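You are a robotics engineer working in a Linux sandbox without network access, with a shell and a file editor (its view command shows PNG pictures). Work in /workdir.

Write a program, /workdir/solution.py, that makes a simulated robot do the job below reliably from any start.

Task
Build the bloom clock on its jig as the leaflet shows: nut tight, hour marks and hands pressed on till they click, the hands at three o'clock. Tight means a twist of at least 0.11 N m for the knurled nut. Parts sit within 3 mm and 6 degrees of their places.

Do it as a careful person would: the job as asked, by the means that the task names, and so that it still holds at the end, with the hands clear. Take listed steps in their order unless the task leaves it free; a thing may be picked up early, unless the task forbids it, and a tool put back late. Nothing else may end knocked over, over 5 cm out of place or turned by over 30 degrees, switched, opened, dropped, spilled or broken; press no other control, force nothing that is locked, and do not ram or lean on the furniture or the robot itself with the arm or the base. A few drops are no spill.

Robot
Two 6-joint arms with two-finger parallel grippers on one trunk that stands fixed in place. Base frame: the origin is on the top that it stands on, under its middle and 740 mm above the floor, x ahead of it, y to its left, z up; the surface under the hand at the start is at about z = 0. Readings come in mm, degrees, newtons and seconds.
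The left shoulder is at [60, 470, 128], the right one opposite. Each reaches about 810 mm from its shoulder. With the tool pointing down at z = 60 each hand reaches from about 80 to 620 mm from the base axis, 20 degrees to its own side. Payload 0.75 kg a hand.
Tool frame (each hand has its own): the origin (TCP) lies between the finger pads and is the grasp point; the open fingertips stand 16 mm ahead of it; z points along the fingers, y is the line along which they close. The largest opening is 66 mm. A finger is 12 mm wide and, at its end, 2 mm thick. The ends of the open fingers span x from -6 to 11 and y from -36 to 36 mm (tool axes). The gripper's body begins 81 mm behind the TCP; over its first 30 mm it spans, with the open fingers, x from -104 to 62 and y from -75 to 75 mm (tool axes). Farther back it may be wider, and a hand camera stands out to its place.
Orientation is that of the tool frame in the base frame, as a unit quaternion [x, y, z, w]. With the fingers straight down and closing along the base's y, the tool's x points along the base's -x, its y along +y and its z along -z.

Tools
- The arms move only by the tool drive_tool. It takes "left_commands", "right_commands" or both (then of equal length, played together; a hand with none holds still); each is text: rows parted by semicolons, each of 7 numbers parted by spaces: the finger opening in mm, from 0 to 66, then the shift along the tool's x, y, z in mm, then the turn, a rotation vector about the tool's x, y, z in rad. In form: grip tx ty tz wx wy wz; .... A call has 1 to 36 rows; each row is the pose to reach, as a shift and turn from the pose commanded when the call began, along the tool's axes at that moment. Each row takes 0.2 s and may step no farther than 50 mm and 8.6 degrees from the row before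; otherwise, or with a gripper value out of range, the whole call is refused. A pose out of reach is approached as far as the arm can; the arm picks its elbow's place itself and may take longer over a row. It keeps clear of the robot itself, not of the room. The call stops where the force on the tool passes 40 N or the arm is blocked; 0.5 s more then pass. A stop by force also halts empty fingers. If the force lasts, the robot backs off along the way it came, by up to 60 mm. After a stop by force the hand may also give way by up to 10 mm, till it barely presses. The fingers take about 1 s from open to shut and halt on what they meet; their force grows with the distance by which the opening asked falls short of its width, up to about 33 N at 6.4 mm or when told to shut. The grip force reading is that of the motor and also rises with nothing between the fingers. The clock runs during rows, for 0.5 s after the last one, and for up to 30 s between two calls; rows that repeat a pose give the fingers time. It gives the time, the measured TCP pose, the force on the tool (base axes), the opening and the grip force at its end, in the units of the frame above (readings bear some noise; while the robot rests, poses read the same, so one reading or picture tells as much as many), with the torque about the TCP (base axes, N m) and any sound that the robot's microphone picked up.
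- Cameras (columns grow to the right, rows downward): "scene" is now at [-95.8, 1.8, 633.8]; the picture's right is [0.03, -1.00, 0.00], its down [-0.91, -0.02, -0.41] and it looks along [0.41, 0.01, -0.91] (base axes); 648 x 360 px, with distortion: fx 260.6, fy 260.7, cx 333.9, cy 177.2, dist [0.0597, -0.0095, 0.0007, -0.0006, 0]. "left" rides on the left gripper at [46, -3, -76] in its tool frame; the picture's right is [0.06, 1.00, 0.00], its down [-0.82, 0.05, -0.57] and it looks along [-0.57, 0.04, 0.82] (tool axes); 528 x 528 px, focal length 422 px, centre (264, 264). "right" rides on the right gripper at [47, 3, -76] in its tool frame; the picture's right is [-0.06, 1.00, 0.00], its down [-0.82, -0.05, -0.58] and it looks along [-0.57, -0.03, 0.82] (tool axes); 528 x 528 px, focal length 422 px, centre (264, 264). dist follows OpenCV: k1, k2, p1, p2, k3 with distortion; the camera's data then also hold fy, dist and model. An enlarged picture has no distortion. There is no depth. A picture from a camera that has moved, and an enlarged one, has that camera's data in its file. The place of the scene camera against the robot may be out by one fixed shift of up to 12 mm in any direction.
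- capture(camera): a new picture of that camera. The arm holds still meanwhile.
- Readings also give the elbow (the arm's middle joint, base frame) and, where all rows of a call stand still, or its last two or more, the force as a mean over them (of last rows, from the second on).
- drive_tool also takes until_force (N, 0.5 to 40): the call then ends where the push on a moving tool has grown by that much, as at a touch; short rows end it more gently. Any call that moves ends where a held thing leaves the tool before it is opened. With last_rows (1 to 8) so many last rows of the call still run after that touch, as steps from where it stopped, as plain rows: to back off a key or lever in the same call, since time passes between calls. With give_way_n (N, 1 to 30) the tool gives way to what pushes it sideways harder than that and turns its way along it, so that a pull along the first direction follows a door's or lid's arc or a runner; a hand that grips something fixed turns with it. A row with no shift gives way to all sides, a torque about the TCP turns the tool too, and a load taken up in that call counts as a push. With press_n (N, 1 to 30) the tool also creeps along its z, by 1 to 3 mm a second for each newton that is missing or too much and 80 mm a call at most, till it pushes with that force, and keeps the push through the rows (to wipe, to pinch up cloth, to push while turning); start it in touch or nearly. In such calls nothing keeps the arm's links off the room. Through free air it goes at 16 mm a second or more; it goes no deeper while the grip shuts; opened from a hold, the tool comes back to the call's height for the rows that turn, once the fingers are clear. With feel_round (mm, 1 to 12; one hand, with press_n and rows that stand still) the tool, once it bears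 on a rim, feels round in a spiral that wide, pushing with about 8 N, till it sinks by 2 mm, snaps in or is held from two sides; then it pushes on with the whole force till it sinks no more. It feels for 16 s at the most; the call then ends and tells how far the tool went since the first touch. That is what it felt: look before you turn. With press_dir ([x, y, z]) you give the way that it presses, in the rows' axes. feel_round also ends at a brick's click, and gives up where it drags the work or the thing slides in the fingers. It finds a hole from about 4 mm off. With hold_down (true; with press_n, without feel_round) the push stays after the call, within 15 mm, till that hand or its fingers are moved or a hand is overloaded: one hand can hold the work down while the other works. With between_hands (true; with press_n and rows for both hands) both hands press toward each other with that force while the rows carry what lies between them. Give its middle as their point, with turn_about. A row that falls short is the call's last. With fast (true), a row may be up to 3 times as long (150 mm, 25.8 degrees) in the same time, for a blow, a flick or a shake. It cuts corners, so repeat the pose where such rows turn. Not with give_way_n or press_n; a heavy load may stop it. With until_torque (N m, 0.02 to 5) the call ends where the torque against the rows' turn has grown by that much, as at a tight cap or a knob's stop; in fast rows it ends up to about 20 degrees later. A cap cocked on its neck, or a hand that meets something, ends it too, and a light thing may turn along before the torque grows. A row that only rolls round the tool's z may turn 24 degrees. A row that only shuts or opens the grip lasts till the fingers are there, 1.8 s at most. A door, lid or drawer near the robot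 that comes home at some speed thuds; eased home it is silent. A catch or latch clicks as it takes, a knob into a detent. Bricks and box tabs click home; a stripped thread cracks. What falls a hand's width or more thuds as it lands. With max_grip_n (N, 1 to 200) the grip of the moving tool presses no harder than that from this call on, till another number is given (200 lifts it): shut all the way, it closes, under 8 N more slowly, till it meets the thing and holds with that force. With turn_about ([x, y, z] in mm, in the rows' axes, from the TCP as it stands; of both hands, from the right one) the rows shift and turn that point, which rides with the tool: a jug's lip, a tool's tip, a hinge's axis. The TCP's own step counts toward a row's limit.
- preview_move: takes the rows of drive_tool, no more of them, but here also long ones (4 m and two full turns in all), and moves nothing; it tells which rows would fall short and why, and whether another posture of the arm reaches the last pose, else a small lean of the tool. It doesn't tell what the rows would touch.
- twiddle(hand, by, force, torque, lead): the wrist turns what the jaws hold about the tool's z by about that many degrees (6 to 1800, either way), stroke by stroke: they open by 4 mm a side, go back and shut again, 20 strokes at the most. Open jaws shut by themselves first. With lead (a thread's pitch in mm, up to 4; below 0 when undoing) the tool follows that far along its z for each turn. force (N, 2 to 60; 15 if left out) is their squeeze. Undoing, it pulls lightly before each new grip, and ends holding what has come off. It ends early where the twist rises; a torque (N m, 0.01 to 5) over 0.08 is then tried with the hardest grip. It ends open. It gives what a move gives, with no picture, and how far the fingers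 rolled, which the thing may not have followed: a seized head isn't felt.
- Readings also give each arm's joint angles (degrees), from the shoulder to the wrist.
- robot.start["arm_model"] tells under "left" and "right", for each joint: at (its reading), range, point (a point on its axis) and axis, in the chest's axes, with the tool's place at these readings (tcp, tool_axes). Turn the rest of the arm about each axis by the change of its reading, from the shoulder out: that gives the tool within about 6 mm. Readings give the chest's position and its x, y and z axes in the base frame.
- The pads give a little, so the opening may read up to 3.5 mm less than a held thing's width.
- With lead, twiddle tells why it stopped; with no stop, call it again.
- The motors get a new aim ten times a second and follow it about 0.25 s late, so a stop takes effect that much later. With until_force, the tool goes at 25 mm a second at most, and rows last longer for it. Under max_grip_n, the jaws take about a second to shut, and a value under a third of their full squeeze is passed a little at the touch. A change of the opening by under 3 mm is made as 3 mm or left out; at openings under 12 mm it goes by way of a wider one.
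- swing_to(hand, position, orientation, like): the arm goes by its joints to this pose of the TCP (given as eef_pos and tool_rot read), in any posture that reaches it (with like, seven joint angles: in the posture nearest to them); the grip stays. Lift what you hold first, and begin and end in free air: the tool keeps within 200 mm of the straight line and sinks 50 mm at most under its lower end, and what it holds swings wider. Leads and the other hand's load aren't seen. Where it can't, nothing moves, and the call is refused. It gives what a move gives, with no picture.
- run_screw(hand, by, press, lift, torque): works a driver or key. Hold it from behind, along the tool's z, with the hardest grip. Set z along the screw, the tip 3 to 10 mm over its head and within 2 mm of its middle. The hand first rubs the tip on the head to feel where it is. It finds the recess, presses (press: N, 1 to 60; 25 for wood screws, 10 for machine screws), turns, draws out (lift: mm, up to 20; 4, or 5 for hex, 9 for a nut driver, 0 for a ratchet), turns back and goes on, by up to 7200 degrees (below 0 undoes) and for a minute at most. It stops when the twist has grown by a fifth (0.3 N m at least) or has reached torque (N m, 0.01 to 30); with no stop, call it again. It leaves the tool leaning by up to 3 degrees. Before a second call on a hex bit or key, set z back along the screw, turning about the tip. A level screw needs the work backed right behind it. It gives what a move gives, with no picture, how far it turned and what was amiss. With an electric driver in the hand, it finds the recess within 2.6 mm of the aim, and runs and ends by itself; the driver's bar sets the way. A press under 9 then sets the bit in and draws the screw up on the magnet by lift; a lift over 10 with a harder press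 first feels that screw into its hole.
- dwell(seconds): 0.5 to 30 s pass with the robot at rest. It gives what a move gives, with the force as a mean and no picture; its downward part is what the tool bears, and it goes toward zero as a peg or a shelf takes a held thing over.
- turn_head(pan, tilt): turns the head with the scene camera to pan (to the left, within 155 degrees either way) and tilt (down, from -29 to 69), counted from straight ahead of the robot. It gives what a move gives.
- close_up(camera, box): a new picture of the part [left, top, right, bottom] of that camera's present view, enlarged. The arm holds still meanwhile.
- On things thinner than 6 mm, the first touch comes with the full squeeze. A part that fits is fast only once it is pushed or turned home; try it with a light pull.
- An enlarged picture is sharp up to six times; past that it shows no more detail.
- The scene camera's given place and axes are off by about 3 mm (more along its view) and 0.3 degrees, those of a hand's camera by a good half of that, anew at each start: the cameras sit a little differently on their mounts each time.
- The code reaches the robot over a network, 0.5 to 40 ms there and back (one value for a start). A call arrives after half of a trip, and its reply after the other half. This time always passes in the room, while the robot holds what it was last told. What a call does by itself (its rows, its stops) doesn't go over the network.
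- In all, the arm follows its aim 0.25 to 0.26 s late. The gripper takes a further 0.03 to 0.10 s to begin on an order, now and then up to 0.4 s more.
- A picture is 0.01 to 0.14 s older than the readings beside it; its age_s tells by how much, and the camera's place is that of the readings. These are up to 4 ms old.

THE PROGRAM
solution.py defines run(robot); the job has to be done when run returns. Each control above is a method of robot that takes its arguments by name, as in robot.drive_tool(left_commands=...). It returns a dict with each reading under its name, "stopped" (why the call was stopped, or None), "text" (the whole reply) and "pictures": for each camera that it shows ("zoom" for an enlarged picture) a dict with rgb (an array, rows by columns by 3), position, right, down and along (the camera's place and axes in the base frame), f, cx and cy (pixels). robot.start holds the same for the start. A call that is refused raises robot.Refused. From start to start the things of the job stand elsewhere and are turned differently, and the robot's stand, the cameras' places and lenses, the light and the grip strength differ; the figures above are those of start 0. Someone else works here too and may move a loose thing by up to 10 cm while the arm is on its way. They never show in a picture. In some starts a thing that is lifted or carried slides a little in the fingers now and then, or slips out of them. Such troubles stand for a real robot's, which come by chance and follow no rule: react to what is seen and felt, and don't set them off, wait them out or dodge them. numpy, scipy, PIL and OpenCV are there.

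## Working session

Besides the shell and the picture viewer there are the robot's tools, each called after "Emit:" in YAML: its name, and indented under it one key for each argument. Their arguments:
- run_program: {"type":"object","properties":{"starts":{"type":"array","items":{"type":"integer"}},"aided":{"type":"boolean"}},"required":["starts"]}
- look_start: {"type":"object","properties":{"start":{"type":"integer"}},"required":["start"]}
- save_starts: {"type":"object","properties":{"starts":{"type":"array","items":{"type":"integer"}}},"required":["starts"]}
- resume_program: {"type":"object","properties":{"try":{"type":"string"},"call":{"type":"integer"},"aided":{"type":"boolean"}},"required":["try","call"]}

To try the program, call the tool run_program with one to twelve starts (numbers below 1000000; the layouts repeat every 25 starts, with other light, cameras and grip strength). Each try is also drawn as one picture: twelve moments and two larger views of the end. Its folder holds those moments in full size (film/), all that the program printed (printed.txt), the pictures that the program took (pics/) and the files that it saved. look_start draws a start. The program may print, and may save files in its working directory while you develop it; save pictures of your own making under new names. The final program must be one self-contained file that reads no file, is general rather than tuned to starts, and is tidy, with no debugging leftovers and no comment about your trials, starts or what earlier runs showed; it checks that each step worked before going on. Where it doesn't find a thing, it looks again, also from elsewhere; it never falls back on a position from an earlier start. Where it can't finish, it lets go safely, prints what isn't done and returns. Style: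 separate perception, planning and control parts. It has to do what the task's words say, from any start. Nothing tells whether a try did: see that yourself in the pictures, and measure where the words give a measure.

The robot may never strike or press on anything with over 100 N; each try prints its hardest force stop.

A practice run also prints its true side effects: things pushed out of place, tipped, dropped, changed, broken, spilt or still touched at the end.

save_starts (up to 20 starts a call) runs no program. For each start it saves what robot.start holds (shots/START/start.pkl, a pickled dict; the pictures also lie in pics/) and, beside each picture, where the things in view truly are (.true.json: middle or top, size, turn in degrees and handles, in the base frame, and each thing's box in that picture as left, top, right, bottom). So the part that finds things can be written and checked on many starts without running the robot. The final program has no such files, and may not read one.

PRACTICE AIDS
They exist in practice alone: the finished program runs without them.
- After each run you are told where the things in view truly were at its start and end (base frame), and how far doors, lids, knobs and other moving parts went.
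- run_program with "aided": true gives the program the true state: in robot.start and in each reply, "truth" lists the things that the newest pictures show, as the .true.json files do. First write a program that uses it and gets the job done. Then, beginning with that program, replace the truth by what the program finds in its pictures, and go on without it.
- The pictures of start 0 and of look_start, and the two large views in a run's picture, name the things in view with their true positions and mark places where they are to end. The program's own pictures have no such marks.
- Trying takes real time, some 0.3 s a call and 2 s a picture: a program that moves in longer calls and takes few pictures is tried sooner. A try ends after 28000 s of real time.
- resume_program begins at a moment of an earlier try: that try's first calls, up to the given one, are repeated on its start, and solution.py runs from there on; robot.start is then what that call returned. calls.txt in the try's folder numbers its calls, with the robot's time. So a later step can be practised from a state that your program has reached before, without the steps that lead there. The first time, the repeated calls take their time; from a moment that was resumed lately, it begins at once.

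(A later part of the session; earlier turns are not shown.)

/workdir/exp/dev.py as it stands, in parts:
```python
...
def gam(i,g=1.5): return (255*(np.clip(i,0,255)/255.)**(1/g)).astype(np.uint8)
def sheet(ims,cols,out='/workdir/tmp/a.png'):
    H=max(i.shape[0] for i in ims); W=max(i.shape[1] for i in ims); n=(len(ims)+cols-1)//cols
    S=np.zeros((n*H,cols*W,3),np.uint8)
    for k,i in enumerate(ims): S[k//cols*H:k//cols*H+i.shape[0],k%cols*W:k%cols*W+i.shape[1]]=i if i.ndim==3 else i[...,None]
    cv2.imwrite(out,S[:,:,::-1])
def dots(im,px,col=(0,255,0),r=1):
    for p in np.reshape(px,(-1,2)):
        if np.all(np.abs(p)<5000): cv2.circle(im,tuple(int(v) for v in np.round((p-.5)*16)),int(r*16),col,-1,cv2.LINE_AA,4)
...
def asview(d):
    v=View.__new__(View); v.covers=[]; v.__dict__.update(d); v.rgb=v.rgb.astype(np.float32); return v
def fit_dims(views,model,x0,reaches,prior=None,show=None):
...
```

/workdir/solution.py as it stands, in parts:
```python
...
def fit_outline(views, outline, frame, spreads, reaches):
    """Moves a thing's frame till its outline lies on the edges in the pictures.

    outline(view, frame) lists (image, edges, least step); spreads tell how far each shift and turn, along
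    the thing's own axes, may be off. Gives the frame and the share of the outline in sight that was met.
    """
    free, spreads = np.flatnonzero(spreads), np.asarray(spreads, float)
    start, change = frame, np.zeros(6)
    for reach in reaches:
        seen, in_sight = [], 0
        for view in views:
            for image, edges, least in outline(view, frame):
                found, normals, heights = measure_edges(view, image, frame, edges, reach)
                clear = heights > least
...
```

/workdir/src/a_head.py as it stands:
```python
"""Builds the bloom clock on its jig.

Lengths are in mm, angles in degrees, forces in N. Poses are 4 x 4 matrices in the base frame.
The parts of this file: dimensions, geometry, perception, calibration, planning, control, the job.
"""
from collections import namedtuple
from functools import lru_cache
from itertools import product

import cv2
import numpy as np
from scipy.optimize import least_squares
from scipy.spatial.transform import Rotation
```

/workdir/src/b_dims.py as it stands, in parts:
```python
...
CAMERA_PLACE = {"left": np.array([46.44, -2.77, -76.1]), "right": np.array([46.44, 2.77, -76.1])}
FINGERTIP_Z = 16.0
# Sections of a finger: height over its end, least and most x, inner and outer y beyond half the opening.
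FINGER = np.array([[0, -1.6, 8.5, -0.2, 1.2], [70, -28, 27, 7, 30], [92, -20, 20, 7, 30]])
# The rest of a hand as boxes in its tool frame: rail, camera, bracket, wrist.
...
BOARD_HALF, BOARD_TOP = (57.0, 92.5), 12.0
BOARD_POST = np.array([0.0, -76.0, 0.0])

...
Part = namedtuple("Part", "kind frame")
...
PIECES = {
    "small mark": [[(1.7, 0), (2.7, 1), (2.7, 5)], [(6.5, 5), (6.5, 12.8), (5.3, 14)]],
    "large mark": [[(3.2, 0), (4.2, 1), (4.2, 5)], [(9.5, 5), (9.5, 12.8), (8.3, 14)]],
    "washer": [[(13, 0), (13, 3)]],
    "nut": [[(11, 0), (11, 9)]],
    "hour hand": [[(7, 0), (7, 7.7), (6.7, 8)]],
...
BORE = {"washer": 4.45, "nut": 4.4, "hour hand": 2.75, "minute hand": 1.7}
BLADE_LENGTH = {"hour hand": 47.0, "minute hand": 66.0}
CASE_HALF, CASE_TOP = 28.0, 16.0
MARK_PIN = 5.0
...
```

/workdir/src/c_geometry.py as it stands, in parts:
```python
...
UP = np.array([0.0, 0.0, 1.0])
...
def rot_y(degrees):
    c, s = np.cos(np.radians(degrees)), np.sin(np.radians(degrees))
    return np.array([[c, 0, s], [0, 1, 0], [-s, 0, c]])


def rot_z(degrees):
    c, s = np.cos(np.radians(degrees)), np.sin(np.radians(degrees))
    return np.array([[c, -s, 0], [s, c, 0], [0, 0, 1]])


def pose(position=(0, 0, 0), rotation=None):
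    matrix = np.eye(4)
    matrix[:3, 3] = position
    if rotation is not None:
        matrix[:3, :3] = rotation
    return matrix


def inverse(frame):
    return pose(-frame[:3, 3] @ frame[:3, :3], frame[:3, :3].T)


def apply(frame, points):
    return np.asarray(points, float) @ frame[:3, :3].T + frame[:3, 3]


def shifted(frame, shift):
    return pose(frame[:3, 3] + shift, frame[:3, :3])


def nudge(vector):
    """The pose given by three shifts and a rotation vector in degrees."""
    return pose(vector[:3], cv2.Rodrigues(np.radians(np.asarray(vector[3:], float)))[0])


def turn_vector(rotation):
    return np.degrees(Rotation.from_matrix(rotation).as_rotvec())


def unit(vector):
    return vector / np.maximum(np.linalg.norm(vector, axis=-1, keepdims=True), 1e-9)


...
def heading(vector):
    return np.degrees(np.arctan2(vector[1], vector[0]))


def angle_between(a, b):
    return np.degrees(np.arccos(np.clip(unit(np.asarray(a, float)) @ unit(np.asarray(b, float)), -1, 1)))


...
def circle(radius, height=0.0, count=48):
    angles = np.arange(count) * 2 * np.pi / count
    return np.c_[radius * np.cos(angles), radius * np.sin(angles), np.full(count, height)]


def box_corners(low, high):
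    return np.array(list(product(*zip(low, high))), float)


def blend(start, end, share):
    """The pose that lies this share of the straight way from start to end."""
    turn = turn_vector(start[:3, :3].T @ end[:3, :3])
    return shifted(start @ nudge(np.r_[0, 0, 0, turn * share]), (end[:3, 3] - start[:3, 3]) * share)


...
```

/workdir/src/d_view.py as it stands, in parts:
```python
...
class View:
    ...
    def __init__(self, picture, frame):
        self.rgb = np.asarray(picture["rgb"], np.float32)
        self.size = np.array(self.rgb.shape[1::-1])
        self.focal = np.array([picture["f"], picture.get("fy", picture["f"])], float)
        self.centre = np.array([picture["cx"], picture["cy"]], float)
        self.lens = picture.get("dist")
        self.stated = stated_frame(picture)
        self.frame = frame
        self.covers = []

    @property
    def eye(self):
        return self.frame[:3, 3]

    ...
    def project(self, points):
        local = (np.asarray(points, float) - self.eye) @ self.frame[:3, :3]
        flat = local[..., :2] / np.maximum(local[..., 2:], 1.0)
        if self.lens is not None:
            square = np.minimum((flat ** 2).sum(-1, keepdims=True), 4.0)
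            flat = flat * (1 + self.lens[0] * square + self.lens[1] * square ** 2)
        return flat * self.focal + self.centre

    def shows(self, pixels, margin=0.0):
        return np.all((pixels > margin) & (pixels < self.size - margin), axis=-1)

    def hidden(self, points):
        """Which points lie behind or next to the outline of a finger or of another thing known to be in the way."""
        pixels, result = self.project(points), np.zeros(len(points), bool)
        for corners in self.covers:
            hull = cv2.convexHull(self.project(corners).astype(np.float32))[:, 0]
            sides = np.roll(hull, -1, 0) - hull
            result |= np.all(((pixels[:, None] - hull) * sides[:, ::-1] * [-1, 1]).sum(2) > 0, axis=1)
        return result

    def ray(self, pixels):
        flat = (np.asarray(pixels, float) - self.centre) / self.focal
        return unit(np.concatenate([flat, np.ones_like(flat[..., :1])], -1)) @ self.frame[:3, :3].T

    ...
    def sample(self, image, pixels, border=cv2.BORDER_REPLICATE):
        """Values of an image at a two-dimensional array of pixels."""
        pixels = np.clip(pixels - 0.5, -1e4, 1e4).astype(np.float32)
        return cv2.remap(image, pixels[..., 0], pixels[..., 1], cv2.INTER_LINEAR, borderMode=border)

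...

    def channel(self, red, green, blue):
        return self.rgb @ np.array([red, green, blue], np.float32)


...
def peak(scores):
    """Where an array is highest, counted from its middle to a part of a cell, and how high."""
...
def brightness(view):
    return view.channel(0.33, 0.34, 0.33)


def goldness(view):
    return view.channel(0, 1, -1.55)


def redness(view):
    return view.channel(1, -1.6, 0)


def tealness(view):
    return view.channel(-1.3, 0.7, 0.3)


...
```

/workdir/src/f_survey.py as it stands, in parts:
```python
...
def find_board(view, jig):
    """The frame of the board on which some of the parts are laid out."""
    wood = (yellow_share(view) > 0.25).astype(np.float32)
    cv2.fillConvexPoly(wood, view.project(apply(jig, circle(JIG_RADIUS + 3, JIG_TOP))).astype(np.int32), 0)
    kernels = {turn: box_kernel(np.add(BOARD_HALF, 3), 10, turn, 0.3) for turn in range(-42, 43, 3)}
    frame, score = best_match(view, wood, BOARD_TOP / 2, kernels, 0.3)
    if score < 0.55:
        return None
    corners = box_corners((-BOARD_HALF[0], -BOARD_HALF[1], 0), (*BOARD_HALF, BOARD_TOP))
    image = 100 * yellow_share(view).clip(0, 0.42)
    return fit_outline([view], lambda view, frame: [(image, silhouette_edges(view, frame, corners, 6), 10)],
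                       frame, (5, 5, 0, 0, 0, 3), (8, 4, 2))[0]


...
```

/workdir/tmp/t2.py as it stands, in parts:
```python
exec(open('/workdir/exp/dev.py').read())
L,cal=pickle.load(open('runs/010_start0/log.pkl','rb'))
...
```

View /workdir/tmp/b.png

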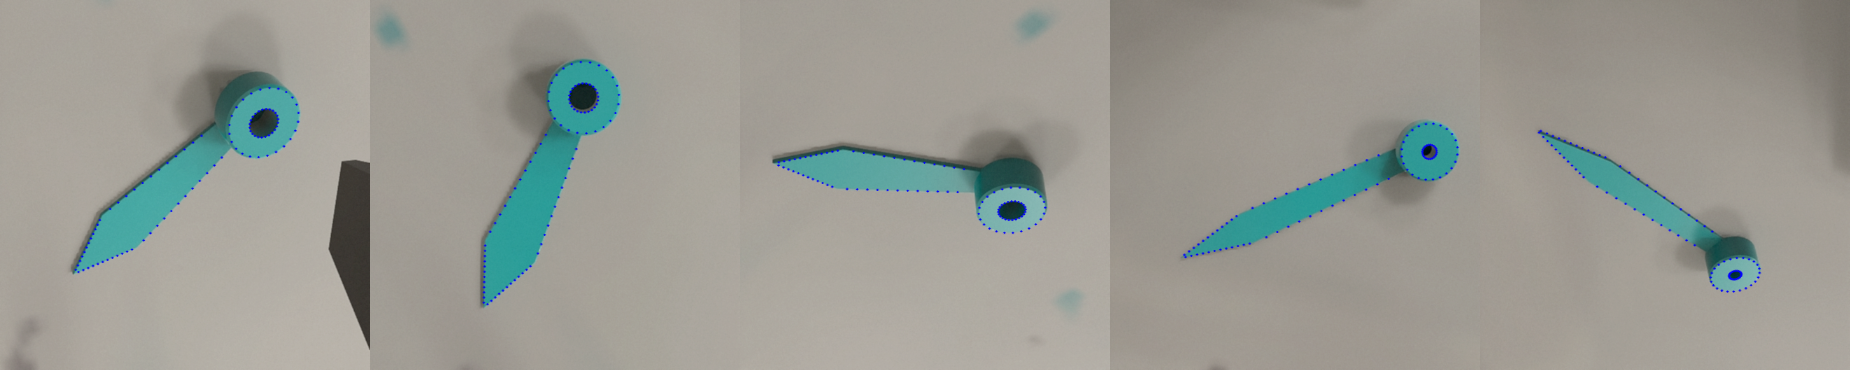

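```bash
cd /workdir; python3 - <<'EOF'
import re
def sub(f,a,b,n=1):
    s=open(f).read(); assert a in s,(f,a); open(f,'w').write(s.replace(a,b,n))
sub('src/b_dims.py','BLADE_LENGTH = {"hour hand": 47.0, "minute hand": 66.0}\n','''BLADE_LENGTH = {"hour hand": 48.0, "minute hand": 68.0}
BLADE_HALF_WIDTH = {"hour hand": 5.5, "minute hand": 4.25}
MARKS = ("small mark", "large mark")
''')
sub('src/b_dims.py','BOARD_POST = np.array([0.0, -76.0, 0.0])','BOARD_POST = np.array([0.0, -74.5, 0.0])')
sub('src/b_dims.py','FINGERTIP_Z = 16.0\n','FINGERTIP_Z = 16.0\nFINGERTIPS = np.array([3.45, 0.0, FINGERTIP_Z])\n')
sub('src/d_view.py','''    def hidden(self, points):
        """Which points lie behind or next to the outline of a finger or of another thing known to be in the way."""
        pixels, result = self.project(points), np.zeros(len(points), bool)
        for corners in self.covers:
''','''    def hidden(self, points, covers=None):
        """Which points lie within the outline of a convex body: by default of a finger or what else is in the way."""
        pixels, result = self.project(points), np.zeros(len(points), bool)
        for corners in self.covers if covers is None else covers:
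''')
sub('src/d_view.py','''        self.covers = []

''','''        self.covers = []
        self.channels = {}

''')
sub('src/d_view.py','''    def channel(self, red, green, blue):
        return self.rgb @ np.array([red, green, blue], np.float32)
''','''    def channel(self, *weights):
        """A weighted sum of red, green and blue."""
        if weights not in self.channels:
            self.channels[weights] = self.rgb @ np.array(weights, np.float32)
        return self.channels[weights]
''')
sub('src/d_view.py','''def goldness(view):''','''def darkness(view):
    return view.channel(-0.33, -0.34, -0.33)


def woodness(view):
    return view.channel(1, 0, -1.1)


def goldness(view):''')
sub('exp/dev.py','v.covers=[]; v.__dict__.update(d);','v.covers=[]; v.__dict__.update(d); v.channels={};')
EOF
cat > src/d_zedges.py <<'EOF'


# ======================================================================================
# Perception: fitting outlines to edges
# ======================================================================================
# An outline is a function of a view and a frame. It lists pairs of an image and of the edges to be seen in it.
# An edge is a point and a direction in that frame. A one-channel image is brighter on an edge's left.

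LEAST_STEP = 4.0


def polygon_edges(corners, step, closed=True):
    """Edges at even steps along a polygon."""
    corners = np.asarray(corners, float)
    if closed:
        corners = np.r_[corners, corners[:1]]
    sides = np.diff(corners, axis=0)
    lengths = np.linalg.norm(sides, axis=1)
    ends, count = np.cumsum(lengths), max(3, int(lengths.sum() / step))
    places = (np.arange(count) + 0.5) * ends[-1] / count
    side = np.searchsorted(ends, places)
    return np.stack([corners[side + 1] - unit(sides[side]) * (ends[side] - places)[:, None], unit(sides[side])], 1)


def circle_edges(radius, height, count=32, hole=False):
    return np.stack([circle(radius, height, count), circle(1.0, 0.0, count) @ rot_z(90 if hole else -90)], 1)


def silhouette_edges(view, frame, corners, step, behind=()):
    """The edges that bound a convex body in a picture, but for those within the outline of other bodies."""
    pixels = view.project(apply(frame, corners)).astype(np.float32)
    edges = polygon_edges(corners[cv2.convexHull(pixels, clockwise=True, returnPoints=False).ravel()], step)
    return clear_of(view, frame, edges, behind)


def clear_of(view, frame, edges, bodies):
    return edges[~view.hidden(apply(frame, edges[:, 0]), [apply(frame, body) for body in bodies])]


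def edges_in_sight(view, frame, edges):
    """Those edges that can be seen, with their pixels and their normals in the picture."""
    points = apply(frame, edges[:, 0])
    pixels = view.project(points)
    along = unit(view.project(points + 0.01 * edges[:, 1] @ frame[:3, :3].T) - pixels)
    shown = view.shows(pixels, 3) & ~view.hidden(points)
    return edges[shown], pixels[shown], (along[:, ::-1] * [-1, 1])[shown]


def step_across(before, after):
    return np.linalg.norm(before - after, axis=2) if before.ndim == 3 else before - after


def search_outline(view, outline, frame, reach, grain=0.6):
    """Shifts a frame across the line of sight to where most of its outline meets a step; gives it and that share."""
    scale, steps = view.scale(frame[:3, 3]), np.arange(-int(reach / grain), int(reach / grain) + 1) * grain
    shifts = np.stack(np.meshgrid(steps, steps, indexing="ij"), -1).reshape(-1, 1, 2) * scale
    heights = []
    for image, edges in outline(view, frame):
        _, pixels, normals = edges_in_sight(view, frame, edges)
        if len(pixels):
            heights.append(step_across(*(view.sample(image, pixels + shifts + side * grain * scale * normals) for side in (-1, 1))))
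    if not heights:
        return frame, 0.0
    place, share = peak(np.tanh(np.concatenate(heights, 1) / 16).mean(1).reshape(len(steps), -1))
    pixel = view.project(frame[:3, 3]) + place * grain * scale
    return pose(view.eye + view.ray(pixel) * np.linalg.norm(frame[:3, 3] - view.eye), frame[:3, :3]), share


def sharpest_steps(view, image, pixels, normals, span):
    """Looks across edges, this many pixels either way, for the sharpest step: gives its pixel and its height."""
    steps = np.arange(-14, 15) * span / 12
    lines = pixels[:, None] + steps[:, None] * normals[:, None]
    along = (normals[:, ::-1] * [1, -1])[:, None]
    profiles = np.mean([view.sample(image, lines + aside * along) for aside in (-2, -1, 0, 1, 2)], 0)
    falls = step_across(profiles[:, :-3] + profiles[:, 1:-2], profiles[:, 2:-1] + profiles[:, 3:])
    middles = (steps[:-3] + steps[3:]) / 2
    best = 1 + np.argmax((falls * (1 - 0.4 * (middles / span) ** 2))[:, 1:-1], axis=1)
    before, at, after = (falls[np.arange(len(best)), best + side] for side in (-1, 0, 1))
    fine = np.clip(0.5 * (before - after) / np.minimum(before - 2 * at + after, -1e-9), -1, 1)
    return pixels + (middles[best] + fine * span / 12)[:, None] * normals, at


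def fit_outline(views, outline, frame, spreads, reaches=(1.2, 0.6, 0.3), expected=None):
    """Moves a thing's frame till its outline lies on the edges in the pictures.

    The spreads tell how far each shift and turn, along the thing's own axes, may be from what is expected.
    Gives the frame and the share of the outline in sight that was met.
    """
    free, spreads = np.flatnonzero(spreads), np.asarray(spreads, float)
    expected = frame if expected is None else expected
    offset = inverse(expected) @ frame
    change = np.r_[offset[:3, 3], turn_vector(offset[:3, :3])] * (spreads > 0)
    for reach in reaches:
        seen, in_sight = [], 0
        for view in views:
            scale = view.scale(frame[:3, 3])
            for image, edges in outline(view, frame):
                edges, pixels, normals = edges_in_sight(view, frame, edges)
                if len(edges):
                    found, heights = sharpest_steps(view, image, pixels, normals, max(reach * scale, 3.0))
                    clear = heights > LEAST_STEP
                    seen.append((view, edges[clear, 0], found[clear], normals[clear] / max(reach * scale / 5, 0.5)))
                    in_sight += len(edges)
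        if sum(len(points) for _, points, _, _ in seen) < 10:
            return frame, 0.0

        def misses(values):
            change[free] = values
            moved = expected @ nudge(change)
            across = np.concatenate([((view.project(apply(moved, points)) - found) * weights).sum(1)
                                     for view, points, found, weights in seen])
            return np.r_[np.sign(across) * np.sqrt(np.log1p(across ** 2)), 1.5 * values / spreads[free]]

        fit = least_squares(misses, change[free], method="lm", max_nfev=12 * (len(free) + 1))
        change[free] = fit.x
        frame = expected @ nudge(change)
    return frame, float((np.abs(fit.fun[:-len(free)]) < 1.3).sum() / in_sight)
EOF
cat > src/g_close.py <<'EOF'


# ======================================================================================
# Perception: measuring things closely, with a hand's camera
# ======================================================================================

def turned_body(piece):
    return np.concatenate([circle(radius, height, 40) for radius, height in piece])


def case_body():
    return np.concatenate([box_corners(np.subtract(inset, (CASE_HALF, CASE_HALF, 0)), np.subtract((CASE_HALF, CASE_HALF, CASE_TOP), inset))
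                           for inset in ((0, 1.5, 1.5), (1.5, 0, 1.5), (1.5, 1.5, 0), (0.44, 0.44, 1.5), (0.44, 1.5, 0.44), (1.5, 0.44, 0.44))])


def blade_body(kind):
    length, width = BLADE_LENGTH[kind], BLADE_HALF_WIDTH[kind]
    corners = [(0, 2.6), (0.72 * length, width), (length, 0)]
    return np.array([(x, side * y, z) for x, y in corners for side in (-1, 1) for z in (0, 0.9)])


def faces_camera(view, frame, height):
    """Whether a camera looks onto the plane at this height in a frame from above, and not at a graze."""
    return unit(apply(inverse(frame), view.eye) - height * UP)[2] > 0.25


def mark_outline(kind, view, frame):
    pin, head = (turned_body(piece) for piece in PIECES[kind])
    (end, foot), (radius, top) = PIECES[kind][0][0], PIECES[kind][1][-1]
    parts = [(goldness(view), silhouette_edges(view, frame, body, 1.0, [other])) for body, other in ((pin, head), (head, pin))]
    if faces_camera(view, frame, top):
        parts.append((view.rgb, circle_edges(radius, top, 24)))
    elif apply(inverse(frame), view.eye)[2] < foot:
        parts.append((view.rgb, np.r_[circle_edges(end, foot, 10), silhouette_edges(view, frame, pin, 1.5)]))
    return parts


def washer_outline(kind, view, frame):
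    return [(redness(view), silhouette_edges(view, frame, turned_body(PIECES[kind][0]), 1.2))]


def nut_outline(kind, view, frame):
    top = PIECES[kind][0][-1][1]
    return [(brightness(view), circle_edges(BORE[kind], top, 40, hole=True)), (view.rgb, circle_edges(10.7, top, 24))]


def hand_outline(kind, view, frame):
    hub, blade, top = turned_body(PIECES[kind][0]), blade_body(kind), PIECES[kind][0][-1][1]
    return [(tealness(view), silhouette_edges(view, frame, hub, 0.8, [blade])),
            (tealness(view), silhouette_edges(view, frame, blade, 2.5, [hub])),
            (view.rgb, circle_edges(BORE[kind], top, 20))]


def shaft_outline(view, frame, lowest=0):
    """The movement's pin, its white sleeve and its threaded bush, from one of them upward."""
    bodies = [turned_body(piece) for piece in PIECES["movement"]]
    images = goldness(view), view.channel(-0.6, 0, 1.3), goldness(view)
    return [(images[index], silhouette_edges(view, frame, bodies[index], 0.8, bodies[index + 1:])) for index in range(lowest, 3)]


def movement_outline(kind, view, frame):
    shaft = [turned_body(piece) for piece in PIECES[kind]]
    return [(darkness(view), silhouette_edges(view, frame, case_body(), 2.5, shaft))] + shaft_outline(view, frame)


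OUTLINES = {"small mark": mark_outline, "large mark": mark_outline, "washer": washer_outline, "nut": nut_outline,
            "hour hand": hand_outline, "minute hand": hand_outline, "movement": movement_outline}


def outline_of(kind):
    return partial(OUTLINES[kind], kind)


def finger_outline(opening, view, frame):
    corners = np.array([[-4.2, 0.6, 8], [-1.6, -0.13, 16], [9.0, -0.13, 16], [10.2, 7.3, 6]]) + [0, opening / 2, 0]
    return [(darkness(view), polygon_edges(chain, 0.8, closed=False)) for chain in (corners, corners[::-1] * [1, -1, 1])]


def resting(kind, middle, floor, turn):
    """A part that rests on a top with this turn, with its middle over a place."""
    frame = pose(middle, turn) @ pose(-GRIPS[kind].middle * UP)
    lowest = min(apply(frame, turned_body(piece))[:, 2].min() for piece in PIECES[kind])
    return Part(kind, shifted(frame, (floor - lowest) * UP))


def ways_to_lie(part):
    """How a part that was found roughly may truly lie."""
    kind, frame = part
    if kind in MARKS:
        middle = middle_of(part)
        floor = min(apply(frame, turned_body(piece))[:, 2].min() for piece in PIECES[kind])
        turns = [np.eye(3), rot_y(180)] + [rot_z(way) @ rot_y(tilt) for tilt in (44, 90) for way in range(0, 360, 15)]
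        return [resting(size, middle, floor, turn) for size in MARKS for turn in turns]
    turns = np.arange(-9, 9.1, 1.5) if kind == "movement" or kind in BLADE_LENGTH else [0]
    return [Part(size, frame @ pose(rotation=rot_z(turn))) for size in (BLADE_LENGTH if kind in BLADE_LENGTH else [kind]) for turn in turns]


def measure_part(view, guesses, reach, spread, tilt=0.0):
    """The best of some guesses, fitted to a picture; None if none of them fits.

    The part is sought within reach across the line of sight; its distance is known to within the spread,
    and its axis to within the tilt.
    """
    found = [(*search_outline(view, outline_of(kind), frame, reach), kind) for kind, frame in guesses]
    found.sort(key=lambda item: -item[1])
    fits = []
    for frame, share, kind in found[:4]:
        if share > max(0.3, 0.8 * found[0][1]):
            lean = max(tilt, 5.0 if abs(frame[2, 2]) < 0.9 and len(guesses) > 1 else 0.0)
            spin = 3.0 if kind == "movement" or kind in BLADE_LENGTH else 0.0
            fits.append((*fit_outline([view], outline_of(kind), frame, (spread, spread, spread, lean, lean, spin)), kind))
    frame, share, kind = max(fits, key=lambda item: item[1], default=(None, 0.0, None))
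    measure_part.log = [(round(f[1], 2), f[2][:2], round(angle_between(f[0][:3, 2], UP))) for f in fits], round(found[0][1], 2)
    return Part(kind, frame) if share > 0.55 else None
EOF
python3 - <<'EOF'
def sub(f,a,b,n=1):
    s=open(f).read(); assert a in s,(f,a); open(f,'w').write(s.replace(a,b,n))
sub('/workdir/src/a_head.py','import lru_cache','import lru_cache, partial')
sub('/workdir/src/f_survey.py','silhouette_edges(view, frame, corners, 6), 10)]','silhouette_edges(view, frame, corners, 6))]')
sub('/workdir/src/b_dims.py','CASE_HALF, CASE_TOP','''# Where a part is gripped: its width there, the height of that piece's middle, how far down the fingertips
# may reach, and the squeeze.
Grip = namedtuple("Grip", "width middle lowest squeeze")
GRIPS = {"small mark": Grip(13, 9.5, 6.8, 200), "large mark": Grip(19, 9.5, 6.8, 200), "washer": Grip(26, 1.5, -1.0, 6),
         "nut": Grip(22, 4.5, 2.2, 200), "hour hand": Grip(14, 4, 2.6, 200), "minute hand": Grip(14, 4, 2.6, 200),
         "movement": Grip(8, 25, 20, 200)}
CASE_HALF, CASE_TOP''')
sub('/workdir/src/c_geometry.py','def blend(start, end, share):','''def middle_of(part):
    return apply(part.frame, GRIPS[part.kind].middle * UP)


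def blend(start, end, share):''')
EOF
cat > tmp/t.py <<'EOF'
exec(open('/workdir/exp/dev.py').read())
L,cal=pickle.load(open('runs/010_start0/log.pkl','rb'))
kinds={**{i:('small mark',0) for i in (0,1,2,26,27,28)},**{i:('small mark',0) for i in (3,4,5)},**{i:('large mark',7) for i in (6,7,8)},**{i:('washer',21) for i in (9,10,11)},**{i:('nut',0) for i in (12,13,14)},**{i:('hour hand',0) for i in (15,16,17,18,19)},**{i:('movement',0) for i in (20,21,22)}}
ims=[]
for i,(k,z) in sorted(kinds.items()):
    tag,p,v,tool,op=L[i]; v=asview(v); v.covers=[]
    yaw={15:35,16:35,17:35,18:-55,19:-55,20:7,21:7,22:7}.get(i,0)+3
    if i in (15,16,17): p=[132,-305]
    if i in (18,19): p=[205,-402]
    g=Part(k,pose([p[0],p[1],z],rot_z(yaw))); t=time.time()
    r=measure_part(v,ways_to_lie(g),8,2.5); print(i,None if r is None else (r.kind,r.frame[:3,3],round(heading(r.frame[:3,0]),1)),measure_part.log,round(time.time()-t,2))
    ims.append(cv2.resize(drawn(v,r),(310,310),interpolation=cv2.INTER_AREA))
sheet(ims,7)
EOF
cat >> exp/dev.py <<'EOF'
def drawn(v,part,outline=None,g=1.3):
    im=gam(v.rgb,g).copy()
    if part is not None:
        fr=part.frame if outline is None else part
        for _,e in (outline or outline_of(part.kind))(v,fr):
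            if len(e): dots(im,edges_in_sight(v,fr,e)[1],(0,0,255),2)
    return im
def measure_edges(v,im,fr,e,reach):
    pts=apply(fr,e[:,0]); px=v.project(pts); al=unit(v.project(pts+.01*e[:,1]@fr[:3,:3].T)-px); n=al[:,::-1]*[-1,1]
    f,h=sharpest_steps(v,im,px,n,max(reach*v.scale(pts.mean(0)),3)); return f,n,np.where(v.shows(px,3)&~v.hidden(pts),h,-1)
EOF
python3 tmp/t.py | sed 's/np.float64//g'
```

```text
0 ('small mark', array([ 272.5 , -181.27,    2.49]), (0.0)) ([(0.97, 'sm', 0), (0.52, 'sm', 87), (0.55, 'sm', 87), (0.46, 'sm', 101)], 0.95) 0.63
1 ('small mark', array([ 272.66, -181.72,    0.9 ]), (0.0)) ([(0.99, 'sm', 0), (0.54, 'sm', 91), (0.56, 'sm', 91), (0.59, 'sm', 180)], 0.99) 0.45
2 ('small mark', array([ 272.91, -179.69,    3.16]), (0.0)) ([(0.99, 'sm', 0), (0.65, 'sm', 91), (0.63, 'sm', 91), (0.65, 'sm', 89)], 0.99) 0.45
3 ('large mark', array([ 426.2 , -133.93,    5.36]), (0.0)) ([(0.92, 'la', 0), (0.55, 'la', 47), (0.41, 'la', 47), (0.44, 'la', 48)], 0.96) 0.49
4 ('large mark', array([ 425.51, -134.87,    2.24]), (0.0)) ([(0.95, 'la', 0), (0.5, 'la', 180)], 0.98) 0.41
5 ('large mark', array([ 423.98, -125.55,   15.95]), (117.8)) ([(0.67, 'la', 97), (0.67, 'la', 96), (0.35, 'la', 87), (0.36, 'la', 81)], 0.81) 0.52
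6 ('small mark', array([ 317.91, -278.22,    9.79]), (0.0)) ([(0.91, 'sm', 0), (0.52, 'sm', 85), (0.5, 'sm', 86), (0.49, 'sm', 96)], 0.95) 0.5
7 ('small mark', array([ 318.32, -278.41,    8.18]), (0.0)) ([(0.98, 'sm', 0), (0.67, 'sm', 90), (0.66, 'sm', 91), (0.59, 'sm', 91)], 0.98) 0.45
8 ('small mark', array([ 318.87, -276.71,   10.74]), (0.0)) ([(0.87, 'sm', 0), (0.71, 'sm', 91), (0.71, 'sm', 91)], 0.99) 0.41
9 ('washer', array([ 355.4 , -349.74,   22.49]), (3.0)) ([(0.85, 'wa', 0)], 1.0) 0.01
10 ('washer', array([ 358.86, -348.94,   18.45]), (3.0)) ([(0.75, 'wa', 0)], 1.0) 0.01
11 ('washer', array([ 355.5 , -344.99,   21.07]), (3.0)) ([(0.57, 'wa', 0)], 0.68) 0.02
12 ('nut', array([ 254.16, -280.34,   -0.69]), (3.0)) ([(0.98, 'nu', 0)], 0.95) 0.01
13 ('nut', array([ 254.56, -280.28,   -0.97]), (3.0)) ([(0.98, 'nu', 0)], 0.94) 0.01
14 ('nut', array([ 252.35, -276.48,   -0.13]), (3.0)) ([(1.0, 'nu', 0)], 1.0) 0.01
15 ('hour hand', array([ 132.98, -305.43,   -2.27]), (35.1)) ([(0.95, 'ho', 0), (0.97, 'ho', 0), (0.95, 'ho', 0), (0.96, 'ho', 0)], 1.0) 0.17
16 ('hour hand', array([ 135.05, -307.58,   -0.65]), (35.0)) ([(0.96, 'ho', 0), (0.96, 'ho', 0), (0.97, 'ho', 0), (0.96, 'ho', 0)], 1.0) 0.2
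17 ('hour hand', array([ 131.68, -303.29,   -1.82]), (35.0)) ([(0.95, 'ho', 0), (0.97, 'ho', 0), (0.96, 'ho', 0), (0.93, 'ho', 0)], 0.99) 0.17
18 ('minute hand', array([ 204.4 , -403.63,   -0.15]), (-55.0)) ([(0.84, 'mi', 0), (0.84, 'mi', 0), (0.84, 'mi', 0)], 0.99) 0.2
19 ('minute hand', array([ 205.32, -396.8 ,   -2.86]), (-55.3)) ([(0.99, 'mi', 0), (0.99, 'mi', 0), (0.98, 'mi', 0), (0.62, 'ho', 0)], 0.98) 0.19
20 ('movement', array([ 198.59, -164.29,   -0.3 ]), (7.4)) ([(0.84, 'mo', 0), (0.84, 'mo', 0), (0.84, 'mo', 0), (0.84, 'mo', 0)], 0.98) 0.19
21 ('movement', array([ 198.96, -164.16,   -0.88]), (7.5)) ([(0.83, 'mo', 0), (0.84, 'mo', 0), (0.85, 'mo', 0), (0.85, 'mo', 0)], 0.92) 0.22
22 ('movement', array([ 197.25, -162.15,    0.47]), (7.2)) ([(0.81, 'mo', 0), (0.81, 'mo', 0), (0.81, 'mo', 0), (0.81, 'mo', 0)], 0.91) 0.2
26 ('small mark', array([ 310.35, -157.92,   16.89]), (180.0)) ([(0.91, 'sm', 180), (0.54, 'sm', 85), (0.54, 'sm', 83), (0.64, 'sm', 0)], 0.93) 0.47
27 ('small mark', array([ 311.17, -157.43,   13.88]), (180.0)) ([(0.94, 'sm', 180), (0.44, 'sm', 92), (0.52, 'sm', 0), (0.64, 'sm', 103)], 0.99) 0.48
28 ('small mark', array([ 310.93, -156.11,   17.5 ]), (180.0)) ([(0.88, 'sm', 180), (0.59, 'sm', 92), (0.58, 'sm', 0), (0.56, 'sm', 90)], 0.99) 0.46
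```

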